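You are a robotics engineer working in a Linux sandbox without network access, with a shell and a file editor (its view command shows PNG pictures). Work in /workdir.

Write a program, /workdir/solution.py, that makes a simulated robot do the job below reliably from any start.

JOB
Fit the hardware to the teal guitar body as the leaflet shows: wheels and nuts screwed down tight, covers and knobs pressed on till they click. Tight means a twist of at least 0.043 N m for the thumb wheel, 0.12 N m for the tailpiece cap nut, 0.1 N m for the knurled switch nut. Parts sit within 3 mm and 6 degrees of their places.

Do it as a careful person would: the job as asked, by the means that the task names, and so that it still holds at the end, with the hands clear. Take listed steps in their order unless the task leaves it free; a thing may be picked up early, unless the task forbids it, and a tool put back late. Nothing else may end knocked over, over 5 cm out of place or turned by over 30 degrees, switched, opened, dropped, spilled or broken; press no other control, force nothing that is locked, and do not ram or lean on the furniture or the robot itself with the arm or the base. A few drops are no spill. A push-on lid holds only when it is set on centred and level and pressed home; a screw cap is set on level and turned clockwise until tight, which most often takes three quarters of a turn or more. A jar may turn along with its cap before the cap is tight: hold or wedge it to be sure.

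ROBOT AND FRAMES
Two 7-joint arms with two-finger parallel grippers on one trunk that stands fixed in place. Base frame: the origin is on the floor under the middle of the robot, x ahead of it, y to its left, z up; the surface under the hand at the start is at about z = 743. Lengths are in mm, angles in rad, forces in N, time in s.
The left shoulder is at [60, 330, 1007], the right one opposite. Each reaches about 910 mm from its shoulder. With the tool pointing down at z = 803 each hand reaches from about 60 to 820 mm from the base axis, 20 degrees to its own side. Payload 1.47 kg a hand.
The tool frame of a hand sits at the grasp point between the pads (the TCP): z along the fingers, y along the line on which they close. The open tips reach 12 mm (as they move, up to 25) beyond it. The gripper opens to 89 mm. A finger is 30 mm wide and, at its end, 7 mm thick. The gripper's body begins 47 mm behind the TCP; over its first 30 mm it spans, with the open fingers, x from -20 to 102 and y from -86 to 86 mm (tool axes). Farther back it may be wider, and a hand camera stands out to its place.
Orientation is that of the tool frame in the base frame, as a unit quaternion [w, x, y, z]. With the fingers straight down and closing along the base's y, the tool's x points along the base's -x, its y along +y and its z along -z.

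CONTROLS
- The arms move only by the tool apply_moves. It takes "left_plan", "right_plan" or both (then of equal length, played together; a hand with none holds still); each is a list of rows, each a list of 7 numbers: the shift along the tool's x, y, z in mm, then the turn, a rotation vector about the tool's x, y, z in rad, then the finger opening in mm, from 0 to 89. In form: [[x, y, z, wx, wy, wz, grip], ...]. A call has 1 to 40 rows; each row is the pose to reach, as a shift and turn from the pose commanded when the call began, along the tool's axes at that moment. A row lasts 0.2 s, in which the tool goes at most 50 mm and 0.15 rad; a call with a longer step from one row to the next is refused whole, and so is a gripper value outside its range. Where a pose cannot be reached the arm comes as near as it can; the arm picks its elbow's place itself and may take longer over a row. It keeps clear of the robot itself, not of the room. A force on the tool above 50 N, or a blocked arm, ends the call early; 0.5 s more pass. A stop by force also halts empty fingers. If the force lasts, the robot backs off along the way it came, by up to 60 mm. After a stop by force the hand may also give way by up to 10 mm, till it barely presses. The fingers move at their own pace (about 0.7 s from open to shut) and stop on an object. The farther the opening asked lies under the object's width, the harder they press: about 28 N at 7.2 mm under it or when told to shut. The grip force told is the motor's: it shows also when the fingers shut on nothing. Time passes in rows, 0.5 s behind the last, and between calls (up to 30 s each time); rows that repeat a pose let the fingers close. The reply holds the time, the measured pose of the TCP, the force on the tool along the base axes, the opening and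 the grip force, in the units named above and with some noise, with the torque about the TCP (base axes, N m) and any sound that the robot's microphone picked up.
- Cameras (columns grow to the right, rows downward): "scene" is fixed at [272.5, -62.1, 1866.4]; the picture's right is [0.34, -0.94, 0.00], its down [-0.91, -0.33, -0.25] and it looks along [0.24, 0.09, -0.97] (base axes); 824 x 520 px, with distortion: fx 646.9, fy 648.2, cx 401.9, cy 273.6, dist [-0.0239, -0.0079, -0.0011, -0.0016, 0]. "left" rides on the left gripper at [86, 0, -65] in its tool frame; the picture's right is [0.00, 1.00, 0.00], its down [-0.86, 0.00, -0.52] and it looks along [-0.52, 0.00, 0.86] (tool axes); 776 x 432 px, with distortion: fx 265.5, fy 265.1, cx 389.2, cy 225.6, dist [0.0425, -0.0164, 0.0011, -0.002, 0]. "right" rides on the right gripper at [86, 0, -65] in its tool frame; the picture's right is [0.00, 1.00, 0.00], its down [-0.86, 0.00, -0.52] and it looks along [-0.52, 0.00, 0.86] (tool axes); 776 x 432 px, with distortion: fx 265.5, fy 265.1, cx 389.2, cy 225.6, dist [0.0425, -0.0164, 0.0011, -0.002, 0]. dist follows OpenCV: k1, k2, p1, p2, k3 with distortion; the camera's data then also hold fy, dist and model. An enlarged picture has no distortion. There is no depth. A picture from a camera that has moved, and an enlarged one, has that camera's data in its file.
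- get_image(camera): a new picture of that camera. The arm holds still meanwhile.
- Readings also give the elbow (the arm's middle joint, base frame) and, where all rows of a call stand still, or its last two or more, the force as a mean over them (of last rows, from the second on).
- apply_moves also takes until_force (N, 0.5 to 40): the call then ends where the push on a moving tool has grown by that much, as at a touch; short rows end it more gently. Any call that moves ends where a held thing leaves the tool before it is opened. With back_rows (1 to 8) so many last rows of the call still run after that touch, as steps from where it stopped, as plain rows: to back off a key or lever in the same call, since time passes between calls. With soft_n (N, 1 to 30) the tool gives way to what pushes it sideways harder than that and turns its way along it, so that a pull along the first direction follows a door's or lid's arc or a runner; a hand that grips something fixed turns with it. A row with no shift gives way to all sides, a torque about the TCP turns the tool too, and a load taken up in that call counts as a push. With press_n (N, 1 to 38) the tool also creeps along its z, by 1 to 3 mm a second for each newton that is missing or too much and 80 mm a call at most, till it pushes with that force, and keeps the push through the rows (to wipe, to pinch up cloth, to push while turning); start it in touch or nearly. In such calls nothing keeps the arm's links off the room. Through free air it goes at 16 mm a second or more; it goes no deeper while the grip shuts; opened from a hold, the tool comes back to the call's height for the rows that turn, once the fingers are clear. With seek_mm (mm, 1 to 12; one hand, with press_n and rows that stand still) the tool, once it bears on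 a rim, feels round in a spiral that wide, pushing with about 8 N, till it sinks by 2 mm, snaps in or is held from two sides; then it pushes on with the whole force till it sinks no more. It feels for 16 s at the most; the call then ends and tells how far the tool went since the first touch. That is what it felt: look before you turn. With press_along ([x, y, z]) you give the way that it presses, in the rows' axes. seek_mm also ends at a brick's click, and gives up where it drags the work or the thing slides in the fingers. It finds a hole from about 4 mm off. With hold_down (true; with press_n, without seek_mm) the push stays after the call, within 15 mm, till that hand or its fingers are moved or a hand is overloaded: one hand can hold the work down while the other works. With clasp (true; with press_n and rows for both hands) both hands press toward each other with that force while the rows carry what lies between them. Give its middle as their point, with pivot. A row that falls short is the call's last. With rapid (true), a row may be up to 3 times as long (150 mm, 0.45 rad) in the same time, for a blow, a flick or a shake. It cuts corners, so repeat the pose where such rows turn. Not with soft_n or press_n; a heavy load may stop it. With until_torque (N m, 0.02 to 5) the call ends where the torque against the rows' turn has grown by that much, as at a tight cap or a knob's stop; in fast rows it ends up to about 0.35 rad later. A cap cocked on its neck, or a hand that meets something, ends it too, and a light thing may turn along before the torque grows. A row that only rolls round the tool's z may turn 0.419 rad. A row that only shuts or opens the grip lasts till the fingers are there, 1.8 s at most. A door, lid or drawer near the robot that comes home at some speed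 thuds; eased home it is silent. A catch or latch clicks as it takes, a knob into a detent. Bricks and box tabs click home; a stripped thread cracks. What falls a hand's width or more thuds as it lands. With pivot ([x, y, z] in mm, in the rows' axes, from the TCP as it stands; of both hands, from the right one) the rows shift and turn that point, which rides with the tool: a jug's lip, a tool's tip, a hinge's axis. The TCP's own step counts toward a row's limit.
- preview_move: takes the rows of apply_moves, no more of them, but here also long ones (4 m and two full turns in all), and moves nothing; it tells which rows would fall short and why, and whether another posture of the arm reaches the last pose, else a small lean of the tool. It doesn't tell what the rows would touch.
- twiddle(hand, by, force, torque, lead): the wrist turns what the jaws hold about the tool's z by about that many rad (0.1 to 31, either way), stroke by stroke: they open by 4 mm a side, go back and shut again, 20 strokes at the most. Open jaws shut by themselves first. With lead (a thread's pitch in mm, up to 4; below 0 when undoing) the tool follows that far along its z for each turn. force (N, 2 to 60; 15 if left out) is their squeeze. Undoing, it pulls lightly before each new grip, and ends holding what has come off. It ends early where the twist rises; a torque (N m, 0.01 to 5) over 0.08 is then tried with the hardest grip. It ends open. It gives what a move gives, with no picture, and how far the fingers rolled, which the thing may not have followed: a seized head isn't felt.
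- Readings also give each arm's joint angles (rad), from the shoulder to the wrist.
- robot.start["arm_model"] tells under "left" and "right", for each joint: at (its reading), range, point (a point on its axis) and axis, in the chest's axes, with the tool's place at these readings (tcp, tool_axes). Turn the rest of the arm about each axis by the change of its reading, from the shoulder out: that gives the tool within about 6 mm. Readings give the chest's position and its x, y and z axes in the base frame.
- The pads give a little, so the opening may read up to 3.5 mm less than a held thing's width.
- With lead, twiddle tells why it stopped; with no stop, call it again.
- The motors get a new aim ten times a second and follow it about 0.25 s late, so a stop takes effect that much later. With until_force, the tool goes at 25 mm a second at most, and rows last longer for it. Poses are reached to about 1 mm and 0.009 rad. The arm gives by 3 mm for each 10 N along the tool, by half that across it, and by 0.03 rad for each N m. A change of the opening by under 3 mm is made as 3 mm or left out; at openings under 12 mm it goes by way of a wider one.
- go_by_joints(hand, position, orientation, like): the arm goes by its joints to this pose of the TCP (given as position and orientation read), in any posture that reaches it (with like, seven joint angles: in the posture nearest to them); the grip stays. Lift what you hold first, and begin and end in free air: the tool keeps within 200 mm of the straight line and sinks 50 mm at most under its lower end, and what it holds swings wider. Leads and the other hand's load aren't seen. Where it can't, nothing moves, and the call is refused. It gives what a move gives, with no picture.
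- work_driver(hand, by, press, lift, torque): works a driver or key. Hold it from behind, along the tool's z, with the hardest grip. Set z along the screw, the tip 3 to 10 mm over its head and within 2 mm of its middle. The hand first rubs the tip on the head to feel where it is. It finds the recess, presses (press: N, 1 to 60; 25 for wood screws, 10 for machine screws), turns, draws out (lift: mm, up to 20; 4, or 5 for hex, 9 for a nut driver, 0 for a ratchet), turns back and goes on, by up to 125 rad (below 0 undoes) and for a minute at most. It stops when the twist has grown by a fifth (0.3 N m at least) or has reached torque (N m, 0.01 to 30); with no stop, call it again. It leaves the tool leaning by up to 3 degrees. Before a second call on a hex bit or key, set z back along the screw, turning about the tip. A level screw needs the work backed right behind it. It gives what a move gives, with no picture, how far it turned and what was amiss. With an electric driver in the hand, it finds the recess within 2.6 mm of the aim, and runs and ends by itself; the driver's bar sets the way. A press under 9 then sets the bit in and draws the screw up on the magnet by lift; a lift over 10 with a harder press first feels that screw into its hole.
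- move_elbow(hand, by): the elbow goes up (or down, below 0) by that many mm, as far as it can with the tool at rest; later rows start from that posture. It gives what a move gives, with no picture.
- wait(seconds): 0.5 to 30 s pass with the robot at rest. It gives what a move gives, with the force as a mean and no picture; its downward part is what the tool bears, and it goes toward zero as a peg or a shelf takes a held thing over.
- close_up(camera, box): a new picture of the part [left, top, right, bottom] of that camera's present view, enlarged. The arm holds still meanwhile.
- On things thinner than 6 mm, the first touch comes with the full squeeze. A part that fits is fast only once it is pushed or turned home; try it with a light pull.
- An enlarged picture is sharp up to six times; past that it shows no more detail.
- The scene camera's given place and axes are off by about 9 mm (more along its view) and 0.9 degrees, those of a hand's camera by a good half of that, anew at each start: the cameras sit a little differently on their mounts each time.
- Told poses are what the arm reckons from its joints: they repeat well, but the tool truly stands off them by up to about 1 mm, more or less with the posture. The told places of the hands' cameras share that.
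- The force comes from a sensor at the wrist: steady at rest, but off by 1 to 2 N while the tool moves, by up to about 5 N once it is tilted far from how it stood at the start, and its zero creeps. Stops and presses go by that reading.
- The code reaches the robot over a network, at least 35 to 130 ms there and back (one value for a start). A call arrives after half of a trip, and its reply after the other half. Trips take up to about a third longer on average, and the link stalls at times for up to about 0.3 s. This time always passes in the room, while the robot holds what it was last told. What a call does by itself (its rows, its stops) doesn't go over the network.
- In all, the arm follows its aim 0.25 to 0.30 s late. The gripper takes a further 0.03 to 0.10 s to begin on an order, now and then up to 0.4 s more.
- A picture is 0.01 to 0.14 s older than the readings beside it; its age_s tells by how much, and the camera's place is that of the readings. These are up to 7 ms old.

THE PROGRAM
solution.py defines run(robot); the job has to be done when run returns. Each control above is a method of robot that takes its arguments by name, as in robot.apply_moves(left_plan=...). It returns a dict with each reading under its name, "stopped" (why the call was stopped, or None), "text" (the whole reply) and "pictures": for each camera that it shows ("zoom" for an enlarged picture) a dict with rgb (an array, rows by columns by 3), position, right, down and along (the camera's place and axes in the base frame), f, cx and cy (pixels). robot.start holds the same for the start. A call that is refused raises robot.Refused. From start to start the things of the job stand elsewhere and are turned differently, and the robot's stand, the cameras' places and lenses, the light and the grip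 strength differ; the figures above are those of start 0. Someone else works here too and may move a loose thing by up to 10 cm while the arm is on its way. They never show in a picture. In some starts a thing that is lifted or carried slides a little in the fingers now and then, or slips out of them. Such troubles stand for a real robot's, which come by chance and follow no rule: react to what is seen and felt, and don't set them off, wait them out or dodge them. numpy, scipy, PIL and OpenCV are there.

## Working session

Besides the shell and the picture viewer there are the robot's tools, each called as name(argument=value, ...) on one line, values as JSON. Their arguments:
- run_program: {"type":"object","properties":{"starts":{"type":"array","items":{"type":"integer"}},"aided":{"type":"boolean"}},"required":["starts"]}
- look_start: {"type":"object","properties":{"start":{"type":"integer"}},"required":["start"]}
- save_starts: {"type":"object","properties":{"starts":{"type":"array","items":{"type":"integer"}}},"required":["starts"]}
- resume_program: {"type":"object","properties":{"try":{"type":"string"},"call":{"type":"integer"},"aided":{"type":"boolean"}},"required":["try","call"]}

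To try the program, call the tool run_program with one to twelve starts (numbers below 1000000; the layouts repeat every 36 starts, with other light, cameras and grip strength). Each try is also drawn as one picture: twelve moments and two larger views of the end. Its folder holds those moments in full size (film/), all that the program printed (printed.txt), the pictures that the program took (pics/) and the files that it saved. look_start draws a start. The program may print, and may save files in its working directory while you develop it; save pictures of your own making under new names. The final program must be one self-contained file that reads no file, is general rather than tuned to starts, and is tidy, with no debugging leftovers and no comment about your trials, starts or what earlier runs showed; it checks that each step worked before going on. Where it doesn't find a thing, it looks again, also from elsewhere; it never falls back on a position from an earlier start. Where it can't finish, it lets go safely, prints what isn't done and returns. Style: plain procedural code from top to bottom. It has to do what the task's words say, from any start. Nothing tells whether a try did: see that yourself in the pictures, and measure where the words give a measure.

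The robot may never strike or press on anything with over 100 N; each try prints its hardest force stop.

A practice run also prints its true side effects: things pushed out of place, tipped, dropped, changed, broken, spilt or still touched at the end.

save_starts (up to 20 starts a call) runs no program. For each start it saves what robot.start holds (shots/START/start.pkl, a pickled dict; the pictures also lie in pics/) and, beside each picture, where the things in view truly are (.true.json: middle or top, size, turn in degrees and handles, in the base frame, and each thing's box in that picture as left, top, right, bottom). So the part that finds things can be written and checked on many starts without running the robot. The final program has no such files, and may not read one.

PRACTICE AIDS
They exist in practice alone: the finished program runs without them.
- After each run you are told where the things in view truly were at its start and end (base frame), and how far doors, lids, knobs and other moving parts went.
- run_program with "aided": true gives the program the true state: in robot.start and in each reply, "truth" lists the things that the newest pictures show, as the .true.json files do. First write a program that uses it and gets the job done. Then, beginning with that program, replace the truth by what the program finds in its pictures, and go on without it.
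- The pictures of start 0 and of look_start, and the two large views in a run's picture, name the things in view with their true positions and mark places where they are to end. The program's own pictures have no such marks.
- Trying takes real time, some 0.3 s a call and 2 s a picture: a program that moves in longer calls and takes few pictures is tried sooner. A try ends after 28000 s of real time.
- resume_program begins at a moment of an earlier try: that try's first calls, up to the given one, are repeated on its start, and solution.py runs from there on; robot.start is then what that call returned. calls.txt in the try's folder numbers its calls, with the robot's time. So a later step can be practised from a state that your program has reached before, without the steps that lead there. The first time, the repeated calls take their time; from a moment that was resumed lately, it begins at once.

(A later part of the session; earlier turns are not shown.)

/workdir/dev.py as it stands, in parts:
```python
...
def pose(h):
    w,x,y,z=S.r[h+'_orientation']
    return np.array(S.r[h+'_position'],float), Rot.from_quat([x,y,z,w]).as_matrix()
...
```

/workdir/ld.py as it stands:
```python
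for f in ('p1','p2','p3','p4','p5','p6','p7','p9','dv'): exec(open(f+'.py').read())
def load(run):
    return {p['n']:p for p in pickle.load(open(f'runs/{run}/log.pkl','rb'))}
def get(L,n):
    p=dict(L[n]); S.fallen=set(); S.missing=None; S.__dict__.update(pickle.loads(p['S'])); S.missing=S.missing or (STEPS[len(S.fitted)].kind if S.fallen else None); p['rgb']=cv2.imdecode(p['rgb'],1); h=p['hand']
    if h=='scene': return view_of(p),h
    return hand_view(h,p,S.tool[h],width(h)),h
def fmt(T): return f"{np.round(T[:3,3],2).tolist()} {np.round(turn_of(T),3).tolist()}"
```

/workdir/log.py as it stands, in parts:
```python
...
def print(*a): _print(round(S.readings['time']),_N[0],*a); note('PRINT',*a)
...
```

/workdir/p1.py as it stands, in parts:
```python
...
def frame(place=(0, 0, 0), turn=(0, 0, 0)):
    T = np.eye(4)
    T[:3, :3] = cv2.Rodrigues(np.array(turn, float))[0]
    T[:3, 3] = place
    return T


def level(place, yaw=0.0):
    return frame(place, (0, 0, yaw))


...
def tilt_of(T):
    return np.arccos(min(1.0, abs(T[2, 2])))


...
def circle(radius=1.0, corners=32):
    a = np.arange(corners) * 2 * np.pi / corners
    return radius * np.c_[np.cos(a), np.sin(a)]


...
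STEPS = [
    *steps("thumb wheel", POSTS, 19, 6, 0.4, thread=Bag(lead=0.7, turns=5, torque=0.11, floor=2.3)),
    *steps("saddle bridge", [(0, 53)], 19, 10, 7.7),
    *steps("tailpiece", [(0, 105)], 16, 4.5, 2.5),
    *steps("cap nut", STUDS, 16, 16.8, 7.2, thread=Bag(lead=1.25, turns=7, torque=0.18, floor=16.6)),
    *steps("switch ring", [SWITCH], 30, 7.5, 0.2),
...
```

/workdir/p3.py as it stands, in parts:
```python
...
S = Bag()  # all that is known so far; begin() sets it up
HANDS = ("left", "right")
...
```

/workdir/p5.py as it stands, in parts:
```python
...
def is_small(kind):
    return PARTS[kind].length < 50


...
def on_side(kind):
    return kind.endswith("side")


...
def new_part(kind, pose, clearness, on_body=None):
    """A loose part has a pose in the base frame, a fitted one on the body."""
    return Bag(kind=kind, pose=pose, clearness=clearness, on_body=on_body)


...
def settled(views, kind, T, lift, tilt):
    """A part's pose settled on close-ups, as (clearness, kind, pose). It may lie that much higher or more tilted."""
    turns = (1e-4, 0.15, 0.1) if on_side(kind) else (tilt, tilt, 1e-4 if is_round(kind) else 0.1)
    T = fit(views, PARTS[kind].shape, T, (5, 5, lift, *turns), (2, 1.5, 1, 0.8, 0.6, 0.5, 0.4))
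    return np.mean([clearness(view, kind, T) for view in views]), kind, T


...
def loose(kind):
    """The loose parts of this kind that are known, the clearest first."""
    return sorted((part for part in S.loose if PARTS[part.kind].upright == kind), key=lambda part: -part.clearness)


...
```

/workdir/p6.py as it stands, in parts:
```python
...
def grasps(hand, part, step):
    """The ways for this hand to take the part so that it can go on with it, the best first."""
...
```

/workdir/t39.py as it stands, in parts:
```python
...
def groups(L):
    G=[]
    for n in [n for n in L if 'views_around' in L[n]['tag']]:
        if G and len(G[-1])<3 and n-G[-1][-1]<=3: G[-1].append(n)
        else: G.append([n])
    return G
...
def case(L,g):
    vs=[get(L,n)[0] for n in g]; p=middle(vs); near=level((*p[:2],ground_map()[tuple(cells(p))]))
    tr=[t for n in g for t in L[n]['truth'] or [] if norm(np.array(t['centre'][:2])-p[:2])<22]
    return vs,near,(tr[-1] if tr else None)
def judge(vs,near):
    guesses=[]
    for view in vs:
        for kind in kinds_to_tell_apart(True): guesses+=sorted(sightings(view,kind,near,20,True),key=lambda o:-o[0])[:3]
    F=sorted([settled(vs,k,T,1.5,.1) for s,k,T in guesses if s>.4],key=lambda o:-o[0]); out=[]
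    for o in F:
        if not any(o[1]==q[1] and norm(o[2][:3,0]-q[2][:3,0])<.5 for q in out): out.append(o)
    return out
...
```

resume_program(try="runs/039_start51", call=439, aided=true)

```text
start 51: the program ran to its end; ended at 982 s after 231 calls; force stops 0; side effects: none; picture: runs/040_start51/film.png
truly, at the start (base frame, mm): saddle bridge middle [729.0, 229.0, 746.0], turned -171.0 degrees; tailpiece middle [680.0, 370.0, 746.0], turned -6.0 degrees; switch ring middle [531.0, 339.0, 756.0], turned -85.0 degrees; soapbar pickup middle [396.0, -278.0, 752.0], turned 169.0 degrees; soapbar pickup middle [496.0, -275.0, 751.0], turned -96.0 degrees; knurled switch nut middle [536.0, 289.0, 756.0], turned -85.0 degrees; soapbar cover middle [767.0, 366.0, 747.0], turned 171.0 degrees; thumb wheel middle [621.0, 403.0, 743.0], turned 32.0 degrees; tailpiece cap nut middle [770.0, 226.0, 747.0], turned -96.0 degrees; soapbar cover middle [645.0, -283.0, 747.0], turned 26.0 degrees; thumb wheel middle [367.0, 339.0, 743.0], turned 54.0 degrees; tailpiece cap nut middle [359.0, 297.0, 747.0], turned 146.0 degrees; gold knob middle [299.0, 78.0, 747.0], turned 92.0 degrees; black knob middle [297.0, 234.0, 747.0], turned -53.0 degrees; gold knob middle [455.0, 406.0, 747.0], turned 63.0 degrees; black knob middle [445.0, 464.0, 747.0], turned 59.0 degrees
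truly, at the end (base frame, mm): saddle bridge middle [729.0, 229.0, 746.0], turned -171.0 degrees; tailpiece middle [680.0, 370.0, 746.0], turned -6.0 degrees; switch ring middle [528.0, 339.0, 756.0], turned -85.0 degrees; soapbar pickup middle [396.0, -278.0, 752.0], turned 169.0 degrees; soapbar pickup middle [496.0, -275.0, 751.0], turned -96.0 degrees; knurled switch nut middle [536.0, 290.0, 757.0], turned -83.0 degrees; soapbar cover middle [767.0, 366.0, 747.0], turned 171.0 degrees; thumb wheel middle [527.0, 33.0, 790.0], turned 33.0 degrees; tailpiece cap nut middle [770.0, 226.0, 747.0], turned -96.0 degrees; soapbar cover middle [645.0, -283.0, 747.0], turned 26.0 degrees; thumb wheel middle [453.0, 33.0, 789.0], turned -4.0 degrees; tailpiece cap nut middle [359.0, 297.0, 747.0], turned 146.0 degrees; gold knob middle [299.0, 78.0, 747.0], turned 92.0 degrees; black knob middle [297.0, 234.0, 747.0], turned -53.0 degrees; gold knob middle [455.0, 406.0, 747.0], turned 63.0 degrees; black knob middle [445.0, 464.0, 747.0], turned 59.0 degrees
CRASH Stuck('time') [('screw', 2007), ('settle_on', 699), ('play', 664), ('call', 2246)]
```

```bash
cd /workdir; ./tr 040_start51 439 700 210 | cut -c1-210 | head -100
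```

```text
440 647.2 l call [585.0,256.9,959.9] F [-0.3,0.5,-0.5] w 88.8 
480 682.0 l call [653.6,187.4,960.1] F [-0.4,0.6,-0.2] w 88.8 
515 717.9 l call [515.5,328.4,959.6] F [0.0,0.4,-0.1] w 88.8 
550 757.7 l call [255.0,418.2,818.8] F [-0.3,0.7,-0.2] w 88.8 
552 761.6 l call [276.5,403.6,819.2] F [0.1,0.8,-0.2] w 88.8 
554 765.9 l call [268.6,377.8,818.8] F [0.3,1.0,0.1] w 88.8 
   > examine cap nut => None
556 772.5 l call [271.9,226.3,820.9] F [-0.3,0.6,-0.1] w 88.8 
558 777.0 l call [262.6,205.1,824.0] F [-0.1,0.5,-0.1] w 88.8 
560 781.5 l call [262.8,205.6,824.6] F [0.1,0.6,-0.2] w 88.8 
   > examine thumb wheel on its side => None
562 787.8 l call [640.1,149.3,1010.1] F [-0.1,0.2,-0.1] w 88.8 
607 824.9 l call [489.8,164.9,1019.8] F [0.2,0.5,0.2] w 88.8 
608 826.4 go_by_j l call [489.8,164.9,1020.3] F [0.1,0.1,-0.1] w 88.8 
609 831.2 l call [562.8,302.0,831.2] F [0.1,0.4,0.0] w 88.8 
611 835.7 l call [562.1,303.1,832.1] F [-0.1,0.4,-0.2] w 88.8 
613 840.1 l call [562.8,302.5,832.3] F [0.3,0.5,-0.1] w 88.8 
   > examine thumb wheel on its side => ('thumb wheel on its side',0.96,'[564.73,307.03,739.72] [-0.038,-0.536,0.086]')
615 848.0 l call [429.5,330.1,1269.3] F [0.3,0.3,-0.2] w 88.8 
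616 853.0 r call [550.9,306.9,823.7] F [-0.5,-0.6,0.2] w 40.4 
   > approach thumb wheel on its side right cost 205 pitch 0.4160635237988354 opening 30.6 [564.73,307.03,739.72] [-0.038,-0.536,0.086]
   > see_again thumb wheel on its side change 2.36 clear 0.96 [566.6,306.32,740.95] [-0.039,-0.534,0.091]
618 854.6 r call [554.2,305.9,789.4] F [-0.7,-0.5,0.1] w 30.4 
   > see_again thumb wheel on its side change 0.35 clear 0.96 [566.81,306.38,741.21] [-0.04,-0.532,0.093]
620 855.8 r call [553.8,305.7,787.6] F [-0.8,-0.2,0.2] w 30.4 
621 858.7 r call [554.8,306.0,770.8] F [-0.6,-0.8,0.3] w 30.4 r10 TOUCH
622 859.7 r call [555.0,306.3,769.6] F [-0.6,-0.5,0.2] w 30.4 
623 861.5 r call [554.9,306.3,768.4] F [-0.4,-0.6,0.3] w 17.6 
624 862.5 r call [554.9,306.3,768.4] F [-0.4,-0.7,0.4] w 17.6 
625 864.0 r call [554.0,306.3,789.0] F [-0.6,-0.7,0.3] w 17.6 
626 868.1 r call [528.9,150.7,824.9] F [-1.2,-0.8,0.2] w 17.6 
627 870.0 r call [528.6,150.9,813.5] F [-0.9,-0.6,0.2] w 17.6 
628 871.1 r call [528.5,151.0,813.1] F [-0.8,-0.5,0.6] w 17.6 r2 TOUCH
629 872.1 r call [528.5,150.9,813.1] F [-0.7,-0.6,0.2] w 26.4 
630 873.7 r call [529.2,150.3,847.9] F [-0.6,-0.5,0.4] w 26.4 
631 879.8 r call [428.9,-328.8,1270.4] F [-0.4,-0.2,0.5] w 26.4 
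632 883.8 l call [535.1,150.8,863.7] F [0.1,0.4,-0.1] w 88.8 
634 888.3 l call [536.1,151.5,864.2] F [0.2,0.2,-0.1] w 88.8 
636 892.7 l call [536.1,150.9,863.9] F [0.1,0.3,0.0] w 88.8 
   > examine thumb wheel => ('thumb wheel',0.96,'[529.32,151.88,785.21] [-0.005,-0.003,0.0]')
638 899.5 l call [489.5,165.0,1020.5] F [0.0,0.3,-0.2] w 88.8 
639 901.2 go_by_j l call [489.8,165.5,1020.2] F [0.2,0.6,0.0] w 88.8 
640 903.9 l call [429.3,328.9,1270.1] F [0.1,0.5,-0.2] w 88.8 
641 908.2 r call [530.2,152.0,857.2] F [-0.7,0.0,0.4] w 42.4 
   > approach thumb wheel right cost 1 pitch -5.753954916027641e-20 opening 32.6 [529.32,151.88,785.21] [-0.005,-0.003,0.0]
   > see_again thumb wheel change 1.98 clear 0.96 [531.03,151.08,785.55] [-0.0,-0.0,0.0]
643 909.8 r call [531.4,150.9,821.2] F [-0.4,-0.3,0.3] w 32.4 
   > see_again thumb wheel change 0.18 clear 0.96 [531.05,151.24,785.63] [-0.0,0.0,-0.0]
645 911.0 r call [530.4,151.3,819.6] F [-0.7,0.0,0.3] w 32.4 
646 912.5 r call [531.2,151.1,811.8] F [-0.4,0.1,0.3] w 32.4 
647 914.1 r call [531.2,151.1,811.8] F [-0.6,-0.3,0.3] w 17.6 
648 915.1 r call [531.2,151.1,811.8] F [-0.3,-0.2,0.3] w 17.6 
649 916.5 r call [531.5,151.0,832.5] F [-0.4,0.2,0.3] w 17.6 
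650 919.1 r call [527.9,31.3,842.6] F [-0.5,0.1,0.1] w 17.6 
   > see_body True 0.86 [490.75,-20.99,785.43] [0.001,-0.001,-0.003]
   > aim share 0.97 hand [-0.19,0.12,26.11] [-0.003,-0.006,0.0] body [490.76,-21.17,785.43] [0.001,-0.001,-0.003] part-on-body [37.07,52.41,30.95] [-0.003,-0.01,-2.357]
653 920.5 r call [528.0,32.2,834.6] F [-0.5,-0.4,0.2] w 17.6 
   > aim share 0.96 hand [-0.15,0.16,26.07] [-0.007,-0.006,-0.0] body [490.73,-21.16,785.43] [0.001,-0.001,-0.003] part-on-body [37.12,53.58,22.98] [-0.001,0.0,-2.357]
655 921.6 r call [528.3,32.0,832.4] F [-0.7,0.0,0.1] w 17.6 
656 922.9 r call [528.1,31.6,832.4] F [-0.4,-0.2,0.0] w 17.6 
657 925.7 r call [528.0,31.9,814.3] F [-0.3,0.0,0.6] w 17.6 r11 TOUCH
658 926.9 r call [528.0,31.9,814.3] F [-0.2,0.2,0.5] w 17.6 r2 TOUCH
   > ease_down True [37.03,53.28,2.68] [-0.004,0.003,-2.357]
659 928.8 r call [527.8,31.8,814.2] F [-0.2,-0.1,0.4] w 17.6 
660 929.6 r call [527.8,31.8,814.2] F [1.0,0.8,-3.7] w 17.6 
   > catch_thread True
661 931.1 r call [527.9,31.9,814.4] F [-0.5,-0.2,0.4] w 26.8 
662 932.7 r call [527.7,31.1,852.2] F [-0.8,-0.3,0.1] w 26.8 
663 934.6 r call [526.9,31.4,842.0] F [-0.4,-0.3,0.4] w 48.8 
   > see_body True 0.86 [490.96,-20.89,785.39] [0.001,-0.001,-0.004]
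   > inspect thumb wheel share 0.95 [36.99,52.99,3.07] [0.002,-0.002,0.0] TRUTH [(' wheel',[527.0,33.0,792.0],33.0,0,[788.0,795.0])]
666 936.3 r call [527.9,31.7,824.1] F [-0.3,0.1,0.7] w 26.8 
667 938.0 r call [528.0,31.8,815.2] F [-0.5,-0.2,0.4] w 26.8 
668 957.1 twiddle r call [528.0,32.0,814.5] F [-0.4,-0.3,0.2] w 28.8 fingers rolled: 6.283 | strokes: 3
669 962.7 r call [528.2,32.5,814.4] F [-0.4,-0.3,0.3] w 26.0 
670 981.9 twiddle r call [527.8,31.9,813.3] F [-0.9,0.1,0.5] w 28.8 fingers rolled: 6.283 | strokes: 3
Traceback (most recent call last):
  File "solution.py",line 2233,in run
    try: (go if 'go' in globals() else _run)(robot)
         ~~~~~~~~~~~~~~~~~~~~~~~~~~~~~~~~~~~^^^^^^^
  File "solution.py",line 2249,in go
    fit_part(STEPS[1]); print('DONE')
    ~~~~~~~~^^^^^^^^^^
  File "solution.py",line 2225,in fit_part
    checkpoint(f'{len(S.fitted)} {step.kind}'); _fit_part(step); dump()
                                                ~~~~~~~~~^^^^^^
  File "solution.py",line 2120,in fit_part
    if not screw(hand,step,T):
           ~~~~~^^^^^^^^^^^^^^^
  File "solution.py",line 2007,in screw
    settle_on(hand,grip_at(z),within=1.0)
    ~~~~~~~~~^^^^^^^^^^^^^^^^^^^^^^^^^^^^^^
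  File "solution.py",line 699,in settle_on
    if play(hand,poses + [goal])["stopped"]:
       ~~~~^^^^^^^^^^^^^^^^^^^^^^
  File "solution.py",line 664,in play
    reply = call("apply_moves",**{hand + "_plan": rows},**options)
  File "solution.py",line 2246,in call
    if S.readings['time']>t0+330: raise Stuck('time')
                                  ^^^^^^^^^^^^^^^^^^^
```

```bash
cd /workdir && head -5 runs/040_start51/trace.txt | cut -c1-150; cat > t65.py <<'E'
exec(open('ld.py').read()); exec(open('ds.py').read()); exec(open('t39.py').read().split("if __name__")[0].split('\n',2)[2]); import time
L=load('038_start38'); G=groups(L); print(G)
vs,near,t=case(L,G[0]); print(t)
for start in (level((459.03,249.68,756.69)),level((458,250,755.3)),level((461,249,755.3))):
    t0=time.time()
    tips=[start@frame(turn=(*k,0)) for k in np.r_[circle(0.25,6),circle(0.5,8)]]
    F=[settled(vs,'switch ring',settled(vs,'switch ring',T,1.5,.1)[2],1.5,.1) for T in tips]
    F.sort(key=lambda o:-o[0]); print([(round(float(o[0]),2),fmt(o[2])) for o in F[:3]],time.time()-t0)
    F=[settled(vs,'switch ring',T,1.5,.1) for T in tips]
    F.sort(key=lambda o:-o[0]); print('  once',[(round(float(o[0]),2),fmt(o[2])) for o in F[:3]])
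part=new_part('switch ring',F[0][2],1); S.loose.append(part)
for hand in HANDS:
    S.body=S.body_by[hand]; print(hand,[(round(x.cost),round(x.pitch,2),round(tilt_of(part.pose@x.tool),2)) for x in grasps(hand,part,STEPS[6])[:5]])
E
python t65.py
```

```text
CHECKPOINT 1 thumb wheel 439
   > examine thumb wheel on its side => None
440 647.2 apply_m l call<travel<search<find [585.0, 256.9, 959.9] F [-0.3, 0.5, -0.5] M [-0.09, -0.07, -0.01] w 88.8 hd 3.0 j3/7 -0.129 0.0 gap 144 
441 get_image left call<survey<search<find
480 682.0 apply_m l call<travel<search<find [653.6, 187.4, 960.1] F [-0.4, 0.6, -0.2] M [-0.11, -0.07, -0.01] w 88.8 hd 2.91 j3/7 -0.152 -0.033 gap 17
[[210, 212, 214]]
{'name': 'switch ring', 'centre': [461.0, 249.0, 757.0], 'size': [33.0, 33.0, 2.0], 'yaw': -101.0, 'tilt': 32, 'foot_top_z': [746.0, 768.0]}
[(0.97, '[460.76, 248.91, 757.28] [0.172, 0.527, -0.118]'), (0.97, '[460.76, 248.91, 757.28] [0.205, 0.515, 0.005]'), (0.97, '[460.75, 248.92, 757.28] [0.189, 0.52, -0.054]')] 0.7211112976074219
  once [(0.97, '[460.76, 248.92, 757.28] [0.19, 0.52, -0.048]'), (0.97, '[460.76, 248.91, 757.28] [0.218, 0.509, 0.052]'), (0.71, '[460.51, 249.02, 756.84] [0.16, 0.471, 0.012]')]
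[(0.97, '[460.76, 248.92, 757.28] [0.172, 0.527, -0.116]'), (0.97, '[460.75, 248.91, 757.28] [0.206, 0.515, 0.006]'), (0.97, '[460.76, 248.92, 757.28] [0.235, 0.502, 0.117]')] 0.6561493873596191
  once [(0.74, '[460.49, 249.02, 756.8] [0.145, 0.481, -0.037]'), (0.72, '[460.5, 249.03, 756.81] [0.162, 0.471, 0.012]'), (0.69, '[460.49, 249.04, 756.81] [0.187, 0.46, 0.049]')]
[(0.97, '[460.76, 248.91, 757.28] [0.172, 0.527, -0.119]'), (0.97, '[460.76, 248.91, 757.28] [0.221, 0.507, 0.065]'), (0.97, '[460.76, 248.91, 757.28] [0.205, 0.515, 0.005]')] 0.7492914199829102
  once [(0.97, '[460.76, 248.91, 757.28] [0.218, 0.509, 0.052]'), (0.97, '[460.75, 248.92, 757.27] [0.189, 0.519, -0.047]'), (0.72, '[460.52, 249.02, 756.83] [0.141, 0.478, -0.045]')]
left [(42, np.float64(-0.15), np.float64(0.7)), (54, np.float64(0.3), np.float64(0.26)), (56, np.float64(-0.15), np.float64(0.7)), (71, np.float64(0.3), np.float64(0.29)), (72, np.float64(0.3), np.float64(0.26))]
right [(76, np.float64(0.45), np.float64(0.13)), (79, np.float64(-0.45), np.float64(0.13)), (84, np.float64(0.45), np.float64(0.23)), (89, np.float64(-0.45), np.float64(0.23)), (95, np.float64(0.6), np.float64(0.1))]
```

```bash
cd /workdir && cat > t66.py <<'E'
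exec(open('ld.py').read()); exec(open('ds.py').read()); exec(open('t39.py').read().split("if __name__")[0].split('\n',2)[2]); import time,glob
for run in ['039_start51','039_start55','036_start47','036_start39','037_start36','037_start38','034_start40','034_start43']:
    L=load(run)
    for g in groups(L)[:14]:
        if len(g)<2: continue
        vs,near,t=case(L,g)
        if S.missing is None or not is_small(S.missing): continue
        F=judge(vs,near); out=[]
        starts=[(S.missing,near)]+[(o[1],o[2]) for o in F[:1] if not on_side(o[1])]
        for kind,T0 in starts:
            G=[settled(vs,kind,T0@frame(turn=(*k,0)),1.5,.1) for k in np.r_[circle(0.25,6),circle(0.5,8)]]
            G=[settled(vs,kind,T,1.5,.1) for s,_,T in G if s>.4]
            if G: b=max(G,key=lambda o:o[0]); out.append((b[1],round(float(b[0]),2),round(float(tilt_of(b[2])),2)))
        print(run,g[0],'truth',t and (t['name'],t['tilt']),'| plain',[(o[1],round(float(o[0]),2)) for o in F[:1]],'| tipped',out,flush=True)
E
timeout 550 python t66.py
```

```text
039_start51 299 truth None | plain [('thumb wheel on its side', 0.24)] | tipped []
039_start51 344 truth None | plain [('cap nut', 0.39)] | tipped []
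039_start51 393 truth None | plain [('thumb wheel on its side', 0.33)] | tipped []
039_start51 435 truth ('thumb wheel', 59) | plain [('thumb wheel on its side', 0.83)] | tipped [('thumb wheel', 0.45, 0.46)]
039_start51 503 truth None | plain [('thumb wheel on its side', 0.26)] | tipped []
039_start51 546 truth None | plain [('thumb wheel on its side', 0.31)] | tipped []
039_start51 596 truth None | plain [('thumb wheel on its side', 0.3)] | tipped []
039_start51 676 truth None | plain [] | tipped []
039_start51 683 truth None | plain [('switch nut', 0.16)] | tipped []
039_start51 689 truth None | plain [('thumb wheel on its side', 0.24)] | tipped []
039_start51 792 truth None | plain [('thumb wheel on its side', 0.43)] | tipped []
039_start51 798 truth None | plain [('thumb wheel on its side', 0.41)] | tipped []
039_start51 861 truth None | plain [('thumb wheel on its side', 0.35)] | tipped []
039_start55 635 truth ('black knob', 180) | plain [('gold knob on its head', 0.94)] | tipped [('gold knob on its head', 0.94, 0.0)]
039_start55 682 truth ('black knob', 90) | plain [('gold knob on its side', 0.65)] | tipped []
039_start55 706 truth ('black knob', 0) | plain [('gold knob', 0.79)] | tipped [('black knob', 0.79, 0.01), ('gold knob', 0.8, 0.01)]
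036_start47 331 truth ('tailpiece cap nut', 90) | plain [('cap nut on its side', 0.73)] | tipped []
036_start47 353 truth ('tailpiece cap nut', 0) | plain [('cap nut', 0.71)] | tipped [('cap nut', 0.75, 0.01), ('cap nut', 0.72, 0.02)]
036_start47 508 truth ('knurled switch nut', 180) | plain [('switch nut', 0.86)] | tipped [('switch nut', 0.87, 0.0), ('switch nut', 0.86, 0.0)]
036_start39 291 truth ('thumb wheel', 0) | plain [('thumb wheel', 0.9)] | tipped [('thumb wheel', 0.91, 0.0), ('thumb wheel', 0.91, 0.0)]
036_start39 471 truth ('tailpiece cap nut', 88) | plain [('cap nut on its side', 0.86)] | tipped [('cap nut', 0.41, 0.3)]
036_start39 505 truth ('tailpiece cap nut', 88) | plain [('cap nut on its side', 0.86)] | tipped []
036_start39 544 truth ('tailpiece cap nut', 88) | plain [('cap nut on its side', 0.86)] | tipped [('cap nut', 0.36, 0.54)]
036_start39 567 truth ('tailpiece cap nut', 0) | plain [('cap nut', 1.0)] | tipped [('cap nut', 1.0, 0.0), ('cap nut', 1.0, 0.0)]
036_start39 862 truth ('gold knob', 27) | plain [('gold knob', 0.97)] | tipped [('gold knob', 0.97, 0.46), ('gold knob', 0.97, 0.46)]
037_start36 213 truth ('switch ring', 0) | plain [('switch ring', 0.99)] | tipped [('switch ring', 0.99, 0.0), ('switch ring', 0.99, 0.0)]
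037_start36 277 truth ('thumb wheel', 90) | plain [('thumb wheel on its side', 0.8)] | tipped []
037_start36 299 truth ('thumb wheel', 180) | plain [('thumb wheel on its head', 0.73)] | tipped [('thumb wheel', 0.42, 0.24), ('thumb wheel on its head', 0.73, 0.01)]
037_start36 321 truth ('thumb wheel', 0) | plain [('thumb wheel', 0.72)] | tipped [('thumb wheel', 0.73, 0.01)]
034_start40 261 truth ('black knob', 90) | plain [('gold knob on its side', 0.83)] | tipped []
034_start40 283 truth ('black knob', 0) | plain [('gold knob', 0.87)] | tipped [('black knob', 0.87, 0.01), ('gold knob', 0.86, 0.01)]
034_start43 231 truth ('tailpiece cap nut', 88) | plain [('cap nut on its side', 0.8)] | tipped [('cap nut', 0.49, 0.69)]
034_start43 251 truth ('tailpiece cap nut', 0) | plain [('cap nut', 1.0)] | tipped [('cap nut', 1.0, 0.02), ('cap nut', 1.0, 0.02)]
034_start43 374 truth ('knurled switch nut', 180) | plain [('switch nut', 0.86)] | tipped [('switch nut', 0.86, 0.0), ('switch nut', 0.86, 0.0)]
034_start43 516 truth None | plain [('switch nut on its side', 0.32)] | tipped []
034_start43 557 truth None | plain [('switch nut on its side', 0.44)] | tipped []
034_start43 563 truth None | plain [('switch nut on its side', 0.48)] | tipped []
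034_start43 617 truth None | plain [('switch nut on its side', 0.37)] | tipped []
034_start43 667 truth ('knurled switch nut', 180) | plain [('switch nut', 0.78)] | tipped [('switch nut', 0.78, 0.01), ('switch nut', 0.79, 0.01)]
034_start43 973 truth None | plain [('switch nut on its side', 0.39)] | tipped []
034_start43 981 truth None | plain [('switch nut on its side', 0.39)] | tipped []
034_start43 1014 truth None | plain [('switch nut on its side', 0.45)] | tipped []
034_start43 1020 truth None | plain [('switch nut on its side', 0.47)] | tipped []
034_start43 1081 truth None | plain [('cap nut', 0.39)] | tipped [('switch nut', 0.35, 0.55), ('cap nut', 0.37, 0.5)]
034_start43 1089 truth None | plain [('switch nut on its side', 0.42)] | tipped [('switch nut', 0.39, 0.2)]
```

```bash
cd /workdir && ls && cat mk && wc -l p*.py solution.py && cat p5.py
```

```text
__pycache__
cal0.py
cal1.py
cal2.py
cal3.py
chk.py
dev.py
dims.py
ds.py
dv.py
e1.py
e10.py
e11.py
e12.py
e13.py
e14.py
e15.py
e16.py
e17.py
e2.py
e20.py
e21.py
e23.py
e24.py
e25.py
e26.py
e27.py
e3.py
e4.py
e5.py
e6.py
e7.py
e8.py
e9.py
ed1.py
ed11.py
ed12.py
ed13.py
ed14.py
ed15.py
ed2.py
ed3.py
eo.py
geo.py
inj.py
lay.py
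ld.py
log.py
mk
old
old2
old3
outl.py
outl2.py
p1.py
p2.py
p3.py
p4.py
p5.py
p6.py
p7.py
p9.py
pics
rs
runs
sh.py
shots
solution.py
st.py
start0
t1.py
t10.py
t11.py
t12.py
t13.py
t14.py
t15.py
t16.py
t17.py
t18.py
t19.py
t2.py
t20.py
t21.py
t22.py
t23.py
t24.py
t25.py
t26.py
t27.py
t28.py
t29.py
t3.py
t30.py
t31.py
t32.py
t33.py
t34.py
t35.py
t36.py
t37.py
t38.py
t39.py
t4.py
t40.py
t41.py
t42.py
t43.py
t44.py
t45.py
t46.py
t47.py
t48.py
t49.py
t5.py
t50.py
t51.py
t52.py
t6.py
t60.py
t61.py
t62.py
t63.py
t64.py
t65.py
t66.py
t7.py
t8.py
t9.py
tmp
tools.py
tr
#!/bin/bash
cd /workdir; cat p1.py p2.py p3.py p4.py $(ls p5.py p6.py p7.py 2>/dev/null) p9.py "$@" > solution.py && python3 -m py_compile solution.py
   317 p1.py
   242 p2.py
   463 p3.py
   157 p4.py
   320 p5.py
   434 p6.py
    86 p7.py
   142 p9.py
  2249 solution.py
  4410 total


# ---------------------------------------------------------------- finding the parts

PEDESTALS = {"switch ring": 7, "switch nut": 5}  # how high these two stand on the peg board
FAINT = ("saddle bridge", "tailpiece")  # bright metal with chamfers: their edges show poorly


def is_small(kind):
    return PARTS[kind].length < 50


def is_upright(kind):
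    return PARTS[kind].upright == kind


def on_side(kind):
    return kind.endswith("side")


def kinds_to_tell_apart(small):
    """The kinds that may be lying about; one that has gone missing on its side and head, too.

    Knobs are told apart by colour, after their shape is found. The switch nut looks the same on its head.
    """
    kinds = [kind for kind, part in PARTS.items() if is_small(kind) == small and still_loose(part.upright)
             and (is_upright(kind) or part.upright == S.missing)]
    alike = [kind.replace("black", "gold").replace("switch nut on its head", "switch nut") for kind in kinds]
    return list(dict.fromkeys(alike))


def new_part(kind, pose, clearness, on_body=None):
    """A loose part has a pose in the base frame, a fitted one on the body."""
    return Bag(kind=kind, pose=pose, clearness=clearness, on_body=on_body)


def lies_over(part, place, margin):
    x, y, _ = apply(inv(pose_of(part)), place)
    size = PARTS[part.kind]
    return abs(x) < size.length / 2 + margin and abs(y) < size.width / 2 + margin


def bearing_map(kind):
    """Heights of what a part of this kind may lie on."""
    return obstacle_map(with_loose=False) if PARTS[kind].upright == S.missing else ground_map()


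def on_pedestal(kind, z):
    return kind in PEDESTALS and abs(z - table_z() - BOARD.height - PEDESTALS[kind]) < 0.5


def levels_under(kind, T, heights):
    """The heights at which a part may rest there."""
    at = cells(apply(T, underside(kind, 2)))
    levels = []
    for z in np.unique(heights[at[:, 0], at[:, 1]]):
        if z < table_z() + 75 and not (levels and z < levels[-1] + 1.5):
            levels.append(float(z))
    if kind in PEDESTALS and any(abs(z - table_z() - BOARD.height) < 0.5 for z in levels):
        levels.append(table_z() + BOARD.height + PEDESTALS[kind])
    return levels


def resting(kind, place, yaw, heights):
    """The pose in which a part comes to rest at a place, leaning on whatever lies under it."""
    points = underside(kind, -0.5)
    at = cells(apply(level((*place, 0), yaw), points))
    under = heights[at[:, 0], at[:, 1]] - points[:, 2]
    slope_x, slope_y, z = linprog(UP, -np.c_[points[:, :2], np.ones(len(points))], -under, bounds=(None, None)).x
    return level((*place, z), yaw) @ frame(turn=(np.arctan(slope_y), -np.arctan(slope_x), 0))


def ways_to_rest(view, kind, T, heights):
    """Poses in which a part may rest that looks as if it lay level at T, at or near a step in the ground."""
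    face, eye, poses = PARTS[kind].face * UP, view.camera[:3, 3], []
    sight = apply(T, face) - eye
    for doubt in ((0, 0), *circle(2.5, 4)):
        rest = T
        for _ in range(2):
            rest = resting(kind, rest[:2, 3] + doubt, yaw_of(T), heights)
            top = apply(rest, face)
            rest = shifted(rest, eye + sight * (top[2] - eye[2]) / sight[2] - top)
        fits = tilt_of(rest) < 0.6 and abs(rest[2, 3] - T[2, 3]) < 3 + 0.3 * PARTS[kind].length
        if fits and not any(abs(one[2, 3] - rest[2, 3]) + 20 * norm(one[:3, 2] - rest[:3, 2]) < 1.2 for one in poses):
            poses.append(rest)
    return poses


def clearness(view, kind, T):
    """How well a close-up shows a part at T. What a busy background would match by chance does not count."""
    shape, within = PARTS[kind].shape, 0.4 if kind in FAINT else 0.25
    share, count = agreement(view, shape, T, within)
    if share > 0.4:
        chance = np.median([agreement(view, shape, T @ frame((*off, 0)), within)[0] for off in circle(2.6, 5)])
        share -= max(0, chance - 0.25)
    return share * min(1, count / 0.6 / max(1, len(telling(facing_edges(view, shape, T)))))


def settled(views, kind, T, lift, tilt):
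    """A part's pose settled on close-ups, as (clearness, kind, pose). It may lie that much higher or more tilted."""
    turns = (1e-4, 0.15, 0.1) if on_side(kind) else (tilt, tilt, 1e-4 if is_round(kind) else 0.1)
    T = fit(views, PARTS[kind].shape, T, (5, 5, lift, *turns), (2, 1.5, 1, 0.8, 0.6, 0.5, 0.4))
    return np.mean([clearness(view, kind, T) for view in views]), kind, T


def sightings(view, kind, near, radius, any_way):
    """The ways in which a part of this kind could lie near that pose in a close-up, as (clearness, kind, pose).

    A part on its side is turned about as at that pose, unless it may lie any way round.
    """
    size, heights, found = PARTS[kind], bearing_map(kind), []
    around = near[:2, 3] if on_side(kind) else None
    fans = [[0]] if is_round(kind) else [yaw_of(near) + np.arange(-0.3, 0.31, 0.03)]
    if on_side(kind) and any_way:
        fans = np.linspace(-np.pi, np.pi, 64, endpoint=False).reshape(8, 8)
    (x, y, _), half = near[:3, 3], radius + max(size.length, size.width) / 2 + size.height + 4
    for z in levels_under(kind, near, heights):
        flat = flattened(view, z, (x - half, x + half, y - half, y + half), 0.5 if is_small(kind) else 0.7)
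        matches = [candidates(flat, size.shape, size.face, yaws, 8, 0.15, around) for yaws in fans]
        for T in sum(([T for _, T in some if apart(T, near) < radius][:2] for some in matches), []):
            if levels_under(kind, T, heights) == [z] or on_pedestal(kind, z) or on_side(kind):
                found.append(settled([view], kind, T, 0.6, 0.004))
            else:
                found += [settled([view], kind, rest, 0.6, 0.04) for rest in ways_to_rest(view, kind, T, heights)]
    return found


def likeliest(views, found):
    """The part that the best of some sightings stands for; None if it is not clear enough."""
    share, kind, T = max(found, key=lambda one: one[0], default=(0, None, None))
    if share < 0.52:
        return None
    if "knob" in kind:
        spots = np.c_[circle(10.5 if is_round(kind) else 4), np.full(32, PARTS[kind].height - 0.6)]
        red, _, blue = np.median([colour_at(view, T, spots) for view in views], axis=0)
        kind = ("gold " if (red - blue) / (red + blue + 20) > 0.38 else "black ") + kind.split(" ", 1)[1]
    return new_part(kind, T, share)


def in_sight(heights, place, eye):
    return headroom(heights, np.eye(4), np.linspace(place, eye, 80)) > 0


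def hand_for(place):
    return "left" if place[1] > 90 else "right"


def views_around(part):
    """Close-ups of a loose part from up to three sides."""
    middle = apply(part.pose, PARTS[part.kind].height / 2 * UP)
    hand, ground, heights, views = hand_for(middle), widened(ground_map(), 7), widened(obstacle_map(), 10), []
    ahead, points = bearing(hand, part.pose) + np.pi, gripper_points(89)
    use(hand)
    for turns in ((2.1, 1.7, 2.5, 1.3), (0, 0.4, -0.4, 0.8, -0.8), (-2.1, -1.7, -2.5, -1.3)):
        goals = [pointing_down(middle, ahead + turn, pitch) @ frame((0, 0, -75))
                 for pitch, turn in product((0, -0.3, 0.3, 0.6), turns)]
        goals = [shifted(T, max(0, 15 - headroom(heights, T, points)) * UP) for T in goals]
        goals = [T for T in goals if within_reach(hand, T) and T[2, 3] < middle[2] + 160
                 and in_sight(ground, part.pose[:3, 3] + 4 * UP, (T @ S.mount[hand])[:3, 3])]
        try:
            travel(hand, goals, opening=89)
        except NoWay:
            continue
        views.append(look(hand, corners_of(part.kind, part.pose, 18)))
    return views


def holes_show(views, kind, T):
    """How well the views show the holes of a part at T, from -0.5 to 0.5. They tell which way round it lies."""
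    shape = PARTS[kind].shape
    holes = Bag(edges=shape.edges[(shape.edges[:, 6:9] == shape.edges[:, 9:12]).all(1)], solids=shape.solids)
    shares = [share for share, count in (agreement(view, holes, T, 0.4) for view in views) if count]
    return np.mean(shares) - 0.5 if shares else 0


def examine(part):
    """From one side, a fallen part is easily mistaken. Look at it from several, and note what is there, if anything."""
    views, guesses = views_around(part), []
    for view, kind in product(views, kinds_to_tell_apart(is_small(part.kind))):
        if len(views) > 1 or is_upright(kind):
            guesses += sorted(sightings(view, kind, part.pose, 20, True), key=lambda one: -one[0])[:3]
    found = [settled(views, kind, T, 1.5, 0.1) for share, kind, T in guesses if share > 0.4]
    found = [(share + 0.4 * holes_show(views, kind, T), kind, T) for share, kind, T in found if share > 0.5]
    seen = likeliest(views, found)
    if seen is None or is_known(seen):
        return None
    S.loose.append(seen)
    return seen


def matches_in(flat, kind):
    """Where a flattened wide picture looks like a part of this kind, as (score, pose)."""
    size, small = PARTS[kind], is_small(kind)
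    yaws = [0] if is_round(kind) else np.arange(0, np.pi, 0.2 if small else 0.07)
    if not on_side(kind):
        return candidates(flat, size.shape, size.face, yaws, 20, 0.48 if small else 0.4)
    found, half, step = [], 70, round(80 / flat.cell)
    for i, j in np.argwhere(cv2.dilate(flat.valid.astype(np.uint8), np.ones((step, step)))[::step, ::step]):
        x, y = flat.origin + flat.cell * step * np.array([i, j])
        tile = flattened(flat.view, flat.z, (x - half, x + half, y - half, y + half), flat.cell)
        found += [(score, T) for score, T in candidates(tile, size.shape, size.face, yaws, 3, 0.4, (x, y))
                  if abs(T[:2, 3] - (x, y)).max() < 45]
    return found


def spots_in(view):
    """Where a wide picture may show a part, as (kind, pose): table before body, long before small, then by score."""
    (x, y, z), spots = view.camera[:3, 3], []
    reach = 1.1 * (z - table_z())
    box = (max(x - reach, 150), min(x + reach, 920), max(y - reach, -560), min(y + reach, S.wall - 20))
    ground = ground_map()
    for height in (table_z(), S.body[2, 3]):
        flat = flattened(view, height, box, 1.2)
        for kind in kinds_to_tell_apart(False) + kinds_to_tell_apart(True):
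            spots += [(height, is_small(kind), -score, kind, T) for score, T in matches_in(flat, kind)
                      if abs(ground[tuple(cells(T[:3, 3]))] - height) < 20]
    return [spot[3:] for spot in sorted(spots, key=lambda spot: spot[:3])]


def explained(view, kind, T):
    """Whether something known accounts for what the view shows at this spot."""
    place, eye = apply(T, PARTS[kind].face * UP), view.camera[:3, 3]
    for part in S.loose + S.fitted:
        top = pose_of(part)[2, 3] + PARTS[part.kind].face
        if lies_over(part, eye + (place - eye) * (top - eye[2]) / (place[2] - eye[2]), 5):
            return True
    if S.leaflet is not None:
        x, y, _ = apply(inv(S.leaflet), place)
        if x > 0 and abs(y) < LEAFLET.width / 2:
            return True
    on_body = apply(inv(S.body), place)
    return on_body[2] > -20 and any(norm(on_body[:2] - at) < 9 for at in FITTINGS if at not in CAVITIES)


def still_loose(kind):
    """How many parts of this kind must be lying about."""
    taken = S.fitted + [part for part in S.held.values() if part is not None]
    return sum(step.kind == kind for step in STEPS) - sum(PARTS[part.kind].upright == kind for part in taken)


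def forget(part):
    S.loose = [one for one in S.loose if one is not part]


def is_known(part):
    return any(lies_over(one, part.pose[:3, 3], 0) for one in S.loose + S.fitted)


def survey(hand):
    """Note the surroundings and every loose part that the hand's camera sees from where it is."""
    view = look(hand)
    note_surroundings(view)
    spots, finds = [], []
    for kind, T in spots_in(view):
        looked_at = any(small == is_small(kind) and apart(T, there) < 14 for small, there in spots)
        if not looked_at and not explained(view, kind, T):
            spots.append((is_small(kind), T))
            close = look(hand, corners_of(kind, T, 14))
            found = [sightings(close, one, T, 16, True) for one in kinds_to_tell_apart(is_small(kind))]
            part = likeliest([close], sum(found, []))
            if part is not None and not is_known(part):
                S.loose.append(part)
                finds.append(part)
    if S.missing:
        for part in finds:
            forget(part)
        for part in sorted(finds, key=lambda part: -part.clearness):
            if not all_found([S.missing]) or part.clearness > 0.75:
                examine(part)
    for kind in KINDS:
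        for part in loose(kind)[still_loose(kind):]:
            if part.clearness < 0.75 or not is_upright(part.kind):
                forget(part)


def loose(kind):
    """The loose parts of this kind that are known, the clearest first."""
    return sorted((part for part in S.loose if PARTS[part.kind].upright == kind), key=lambda part: -part.clearness)


VIEWPOINTS = {"right": [(400, -210), (620, -210), (620, 20)], "left": [(640, 150), (650, 310), (430, 300)]}
MORE_VIEWPOINTS = [(380, 130, 1010), (540, 260, 960), (380, -20, 1010),
                   (380, -300, 1010), (540, -280, 960), (660, -100, 960)]


def search(places, found):
    """Survey from one place after another, till found() says that it is enough."""
    for x, y, z in places:
        if found():
            break
        place = np.clip(x, 380, 660), np.clip(y, -330, S.wall - 190), z
        hand = hand_for(place)
        use(hand)
        try:
            travel(hand, any_heading(hand, place, pitch=0.3), opening=89)
        except NoWay:
            continue
        survey(hand)


def all_found(kinds=KINDS):
    return all(len(loose(kind)) >= still_loose(kind) for kind in kinds)


def find(kind):
    """A loose part of this kind. If one is missing, look for it: where it lay, around there, then all over."""
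    if not all_found([kind]) and not S.searched_in_vain:
        S.missing, last_seen, S.last_seen = kind, S.last_seen, None
        if last_seen is not None:
            examine(last_seen)
        x, y = S.lost_at
        places = [(x + dx, y + dy, 960) for dx, dy in ((0, 0), (70, -70), (-70, 70))]
        places += [(x, y, 1010) for hand in HANDS for x, y in VIEWPOINTS[hand]] + MORE_VIEWPOINTS
        search(places, lambda: all_found([kind]))
        if not all_found([kind]):
            S.searched_in_vain = True
            raise Setback(f"a {kind} is missing")
    if not loose(kind):
        raise Stuck(f"the {kind} is not to be found")
    return max(loose(kind), key=lambda part: part.pose[2, 3] > S.body[2, 3] - 20)  # one on the body may be in the way
```

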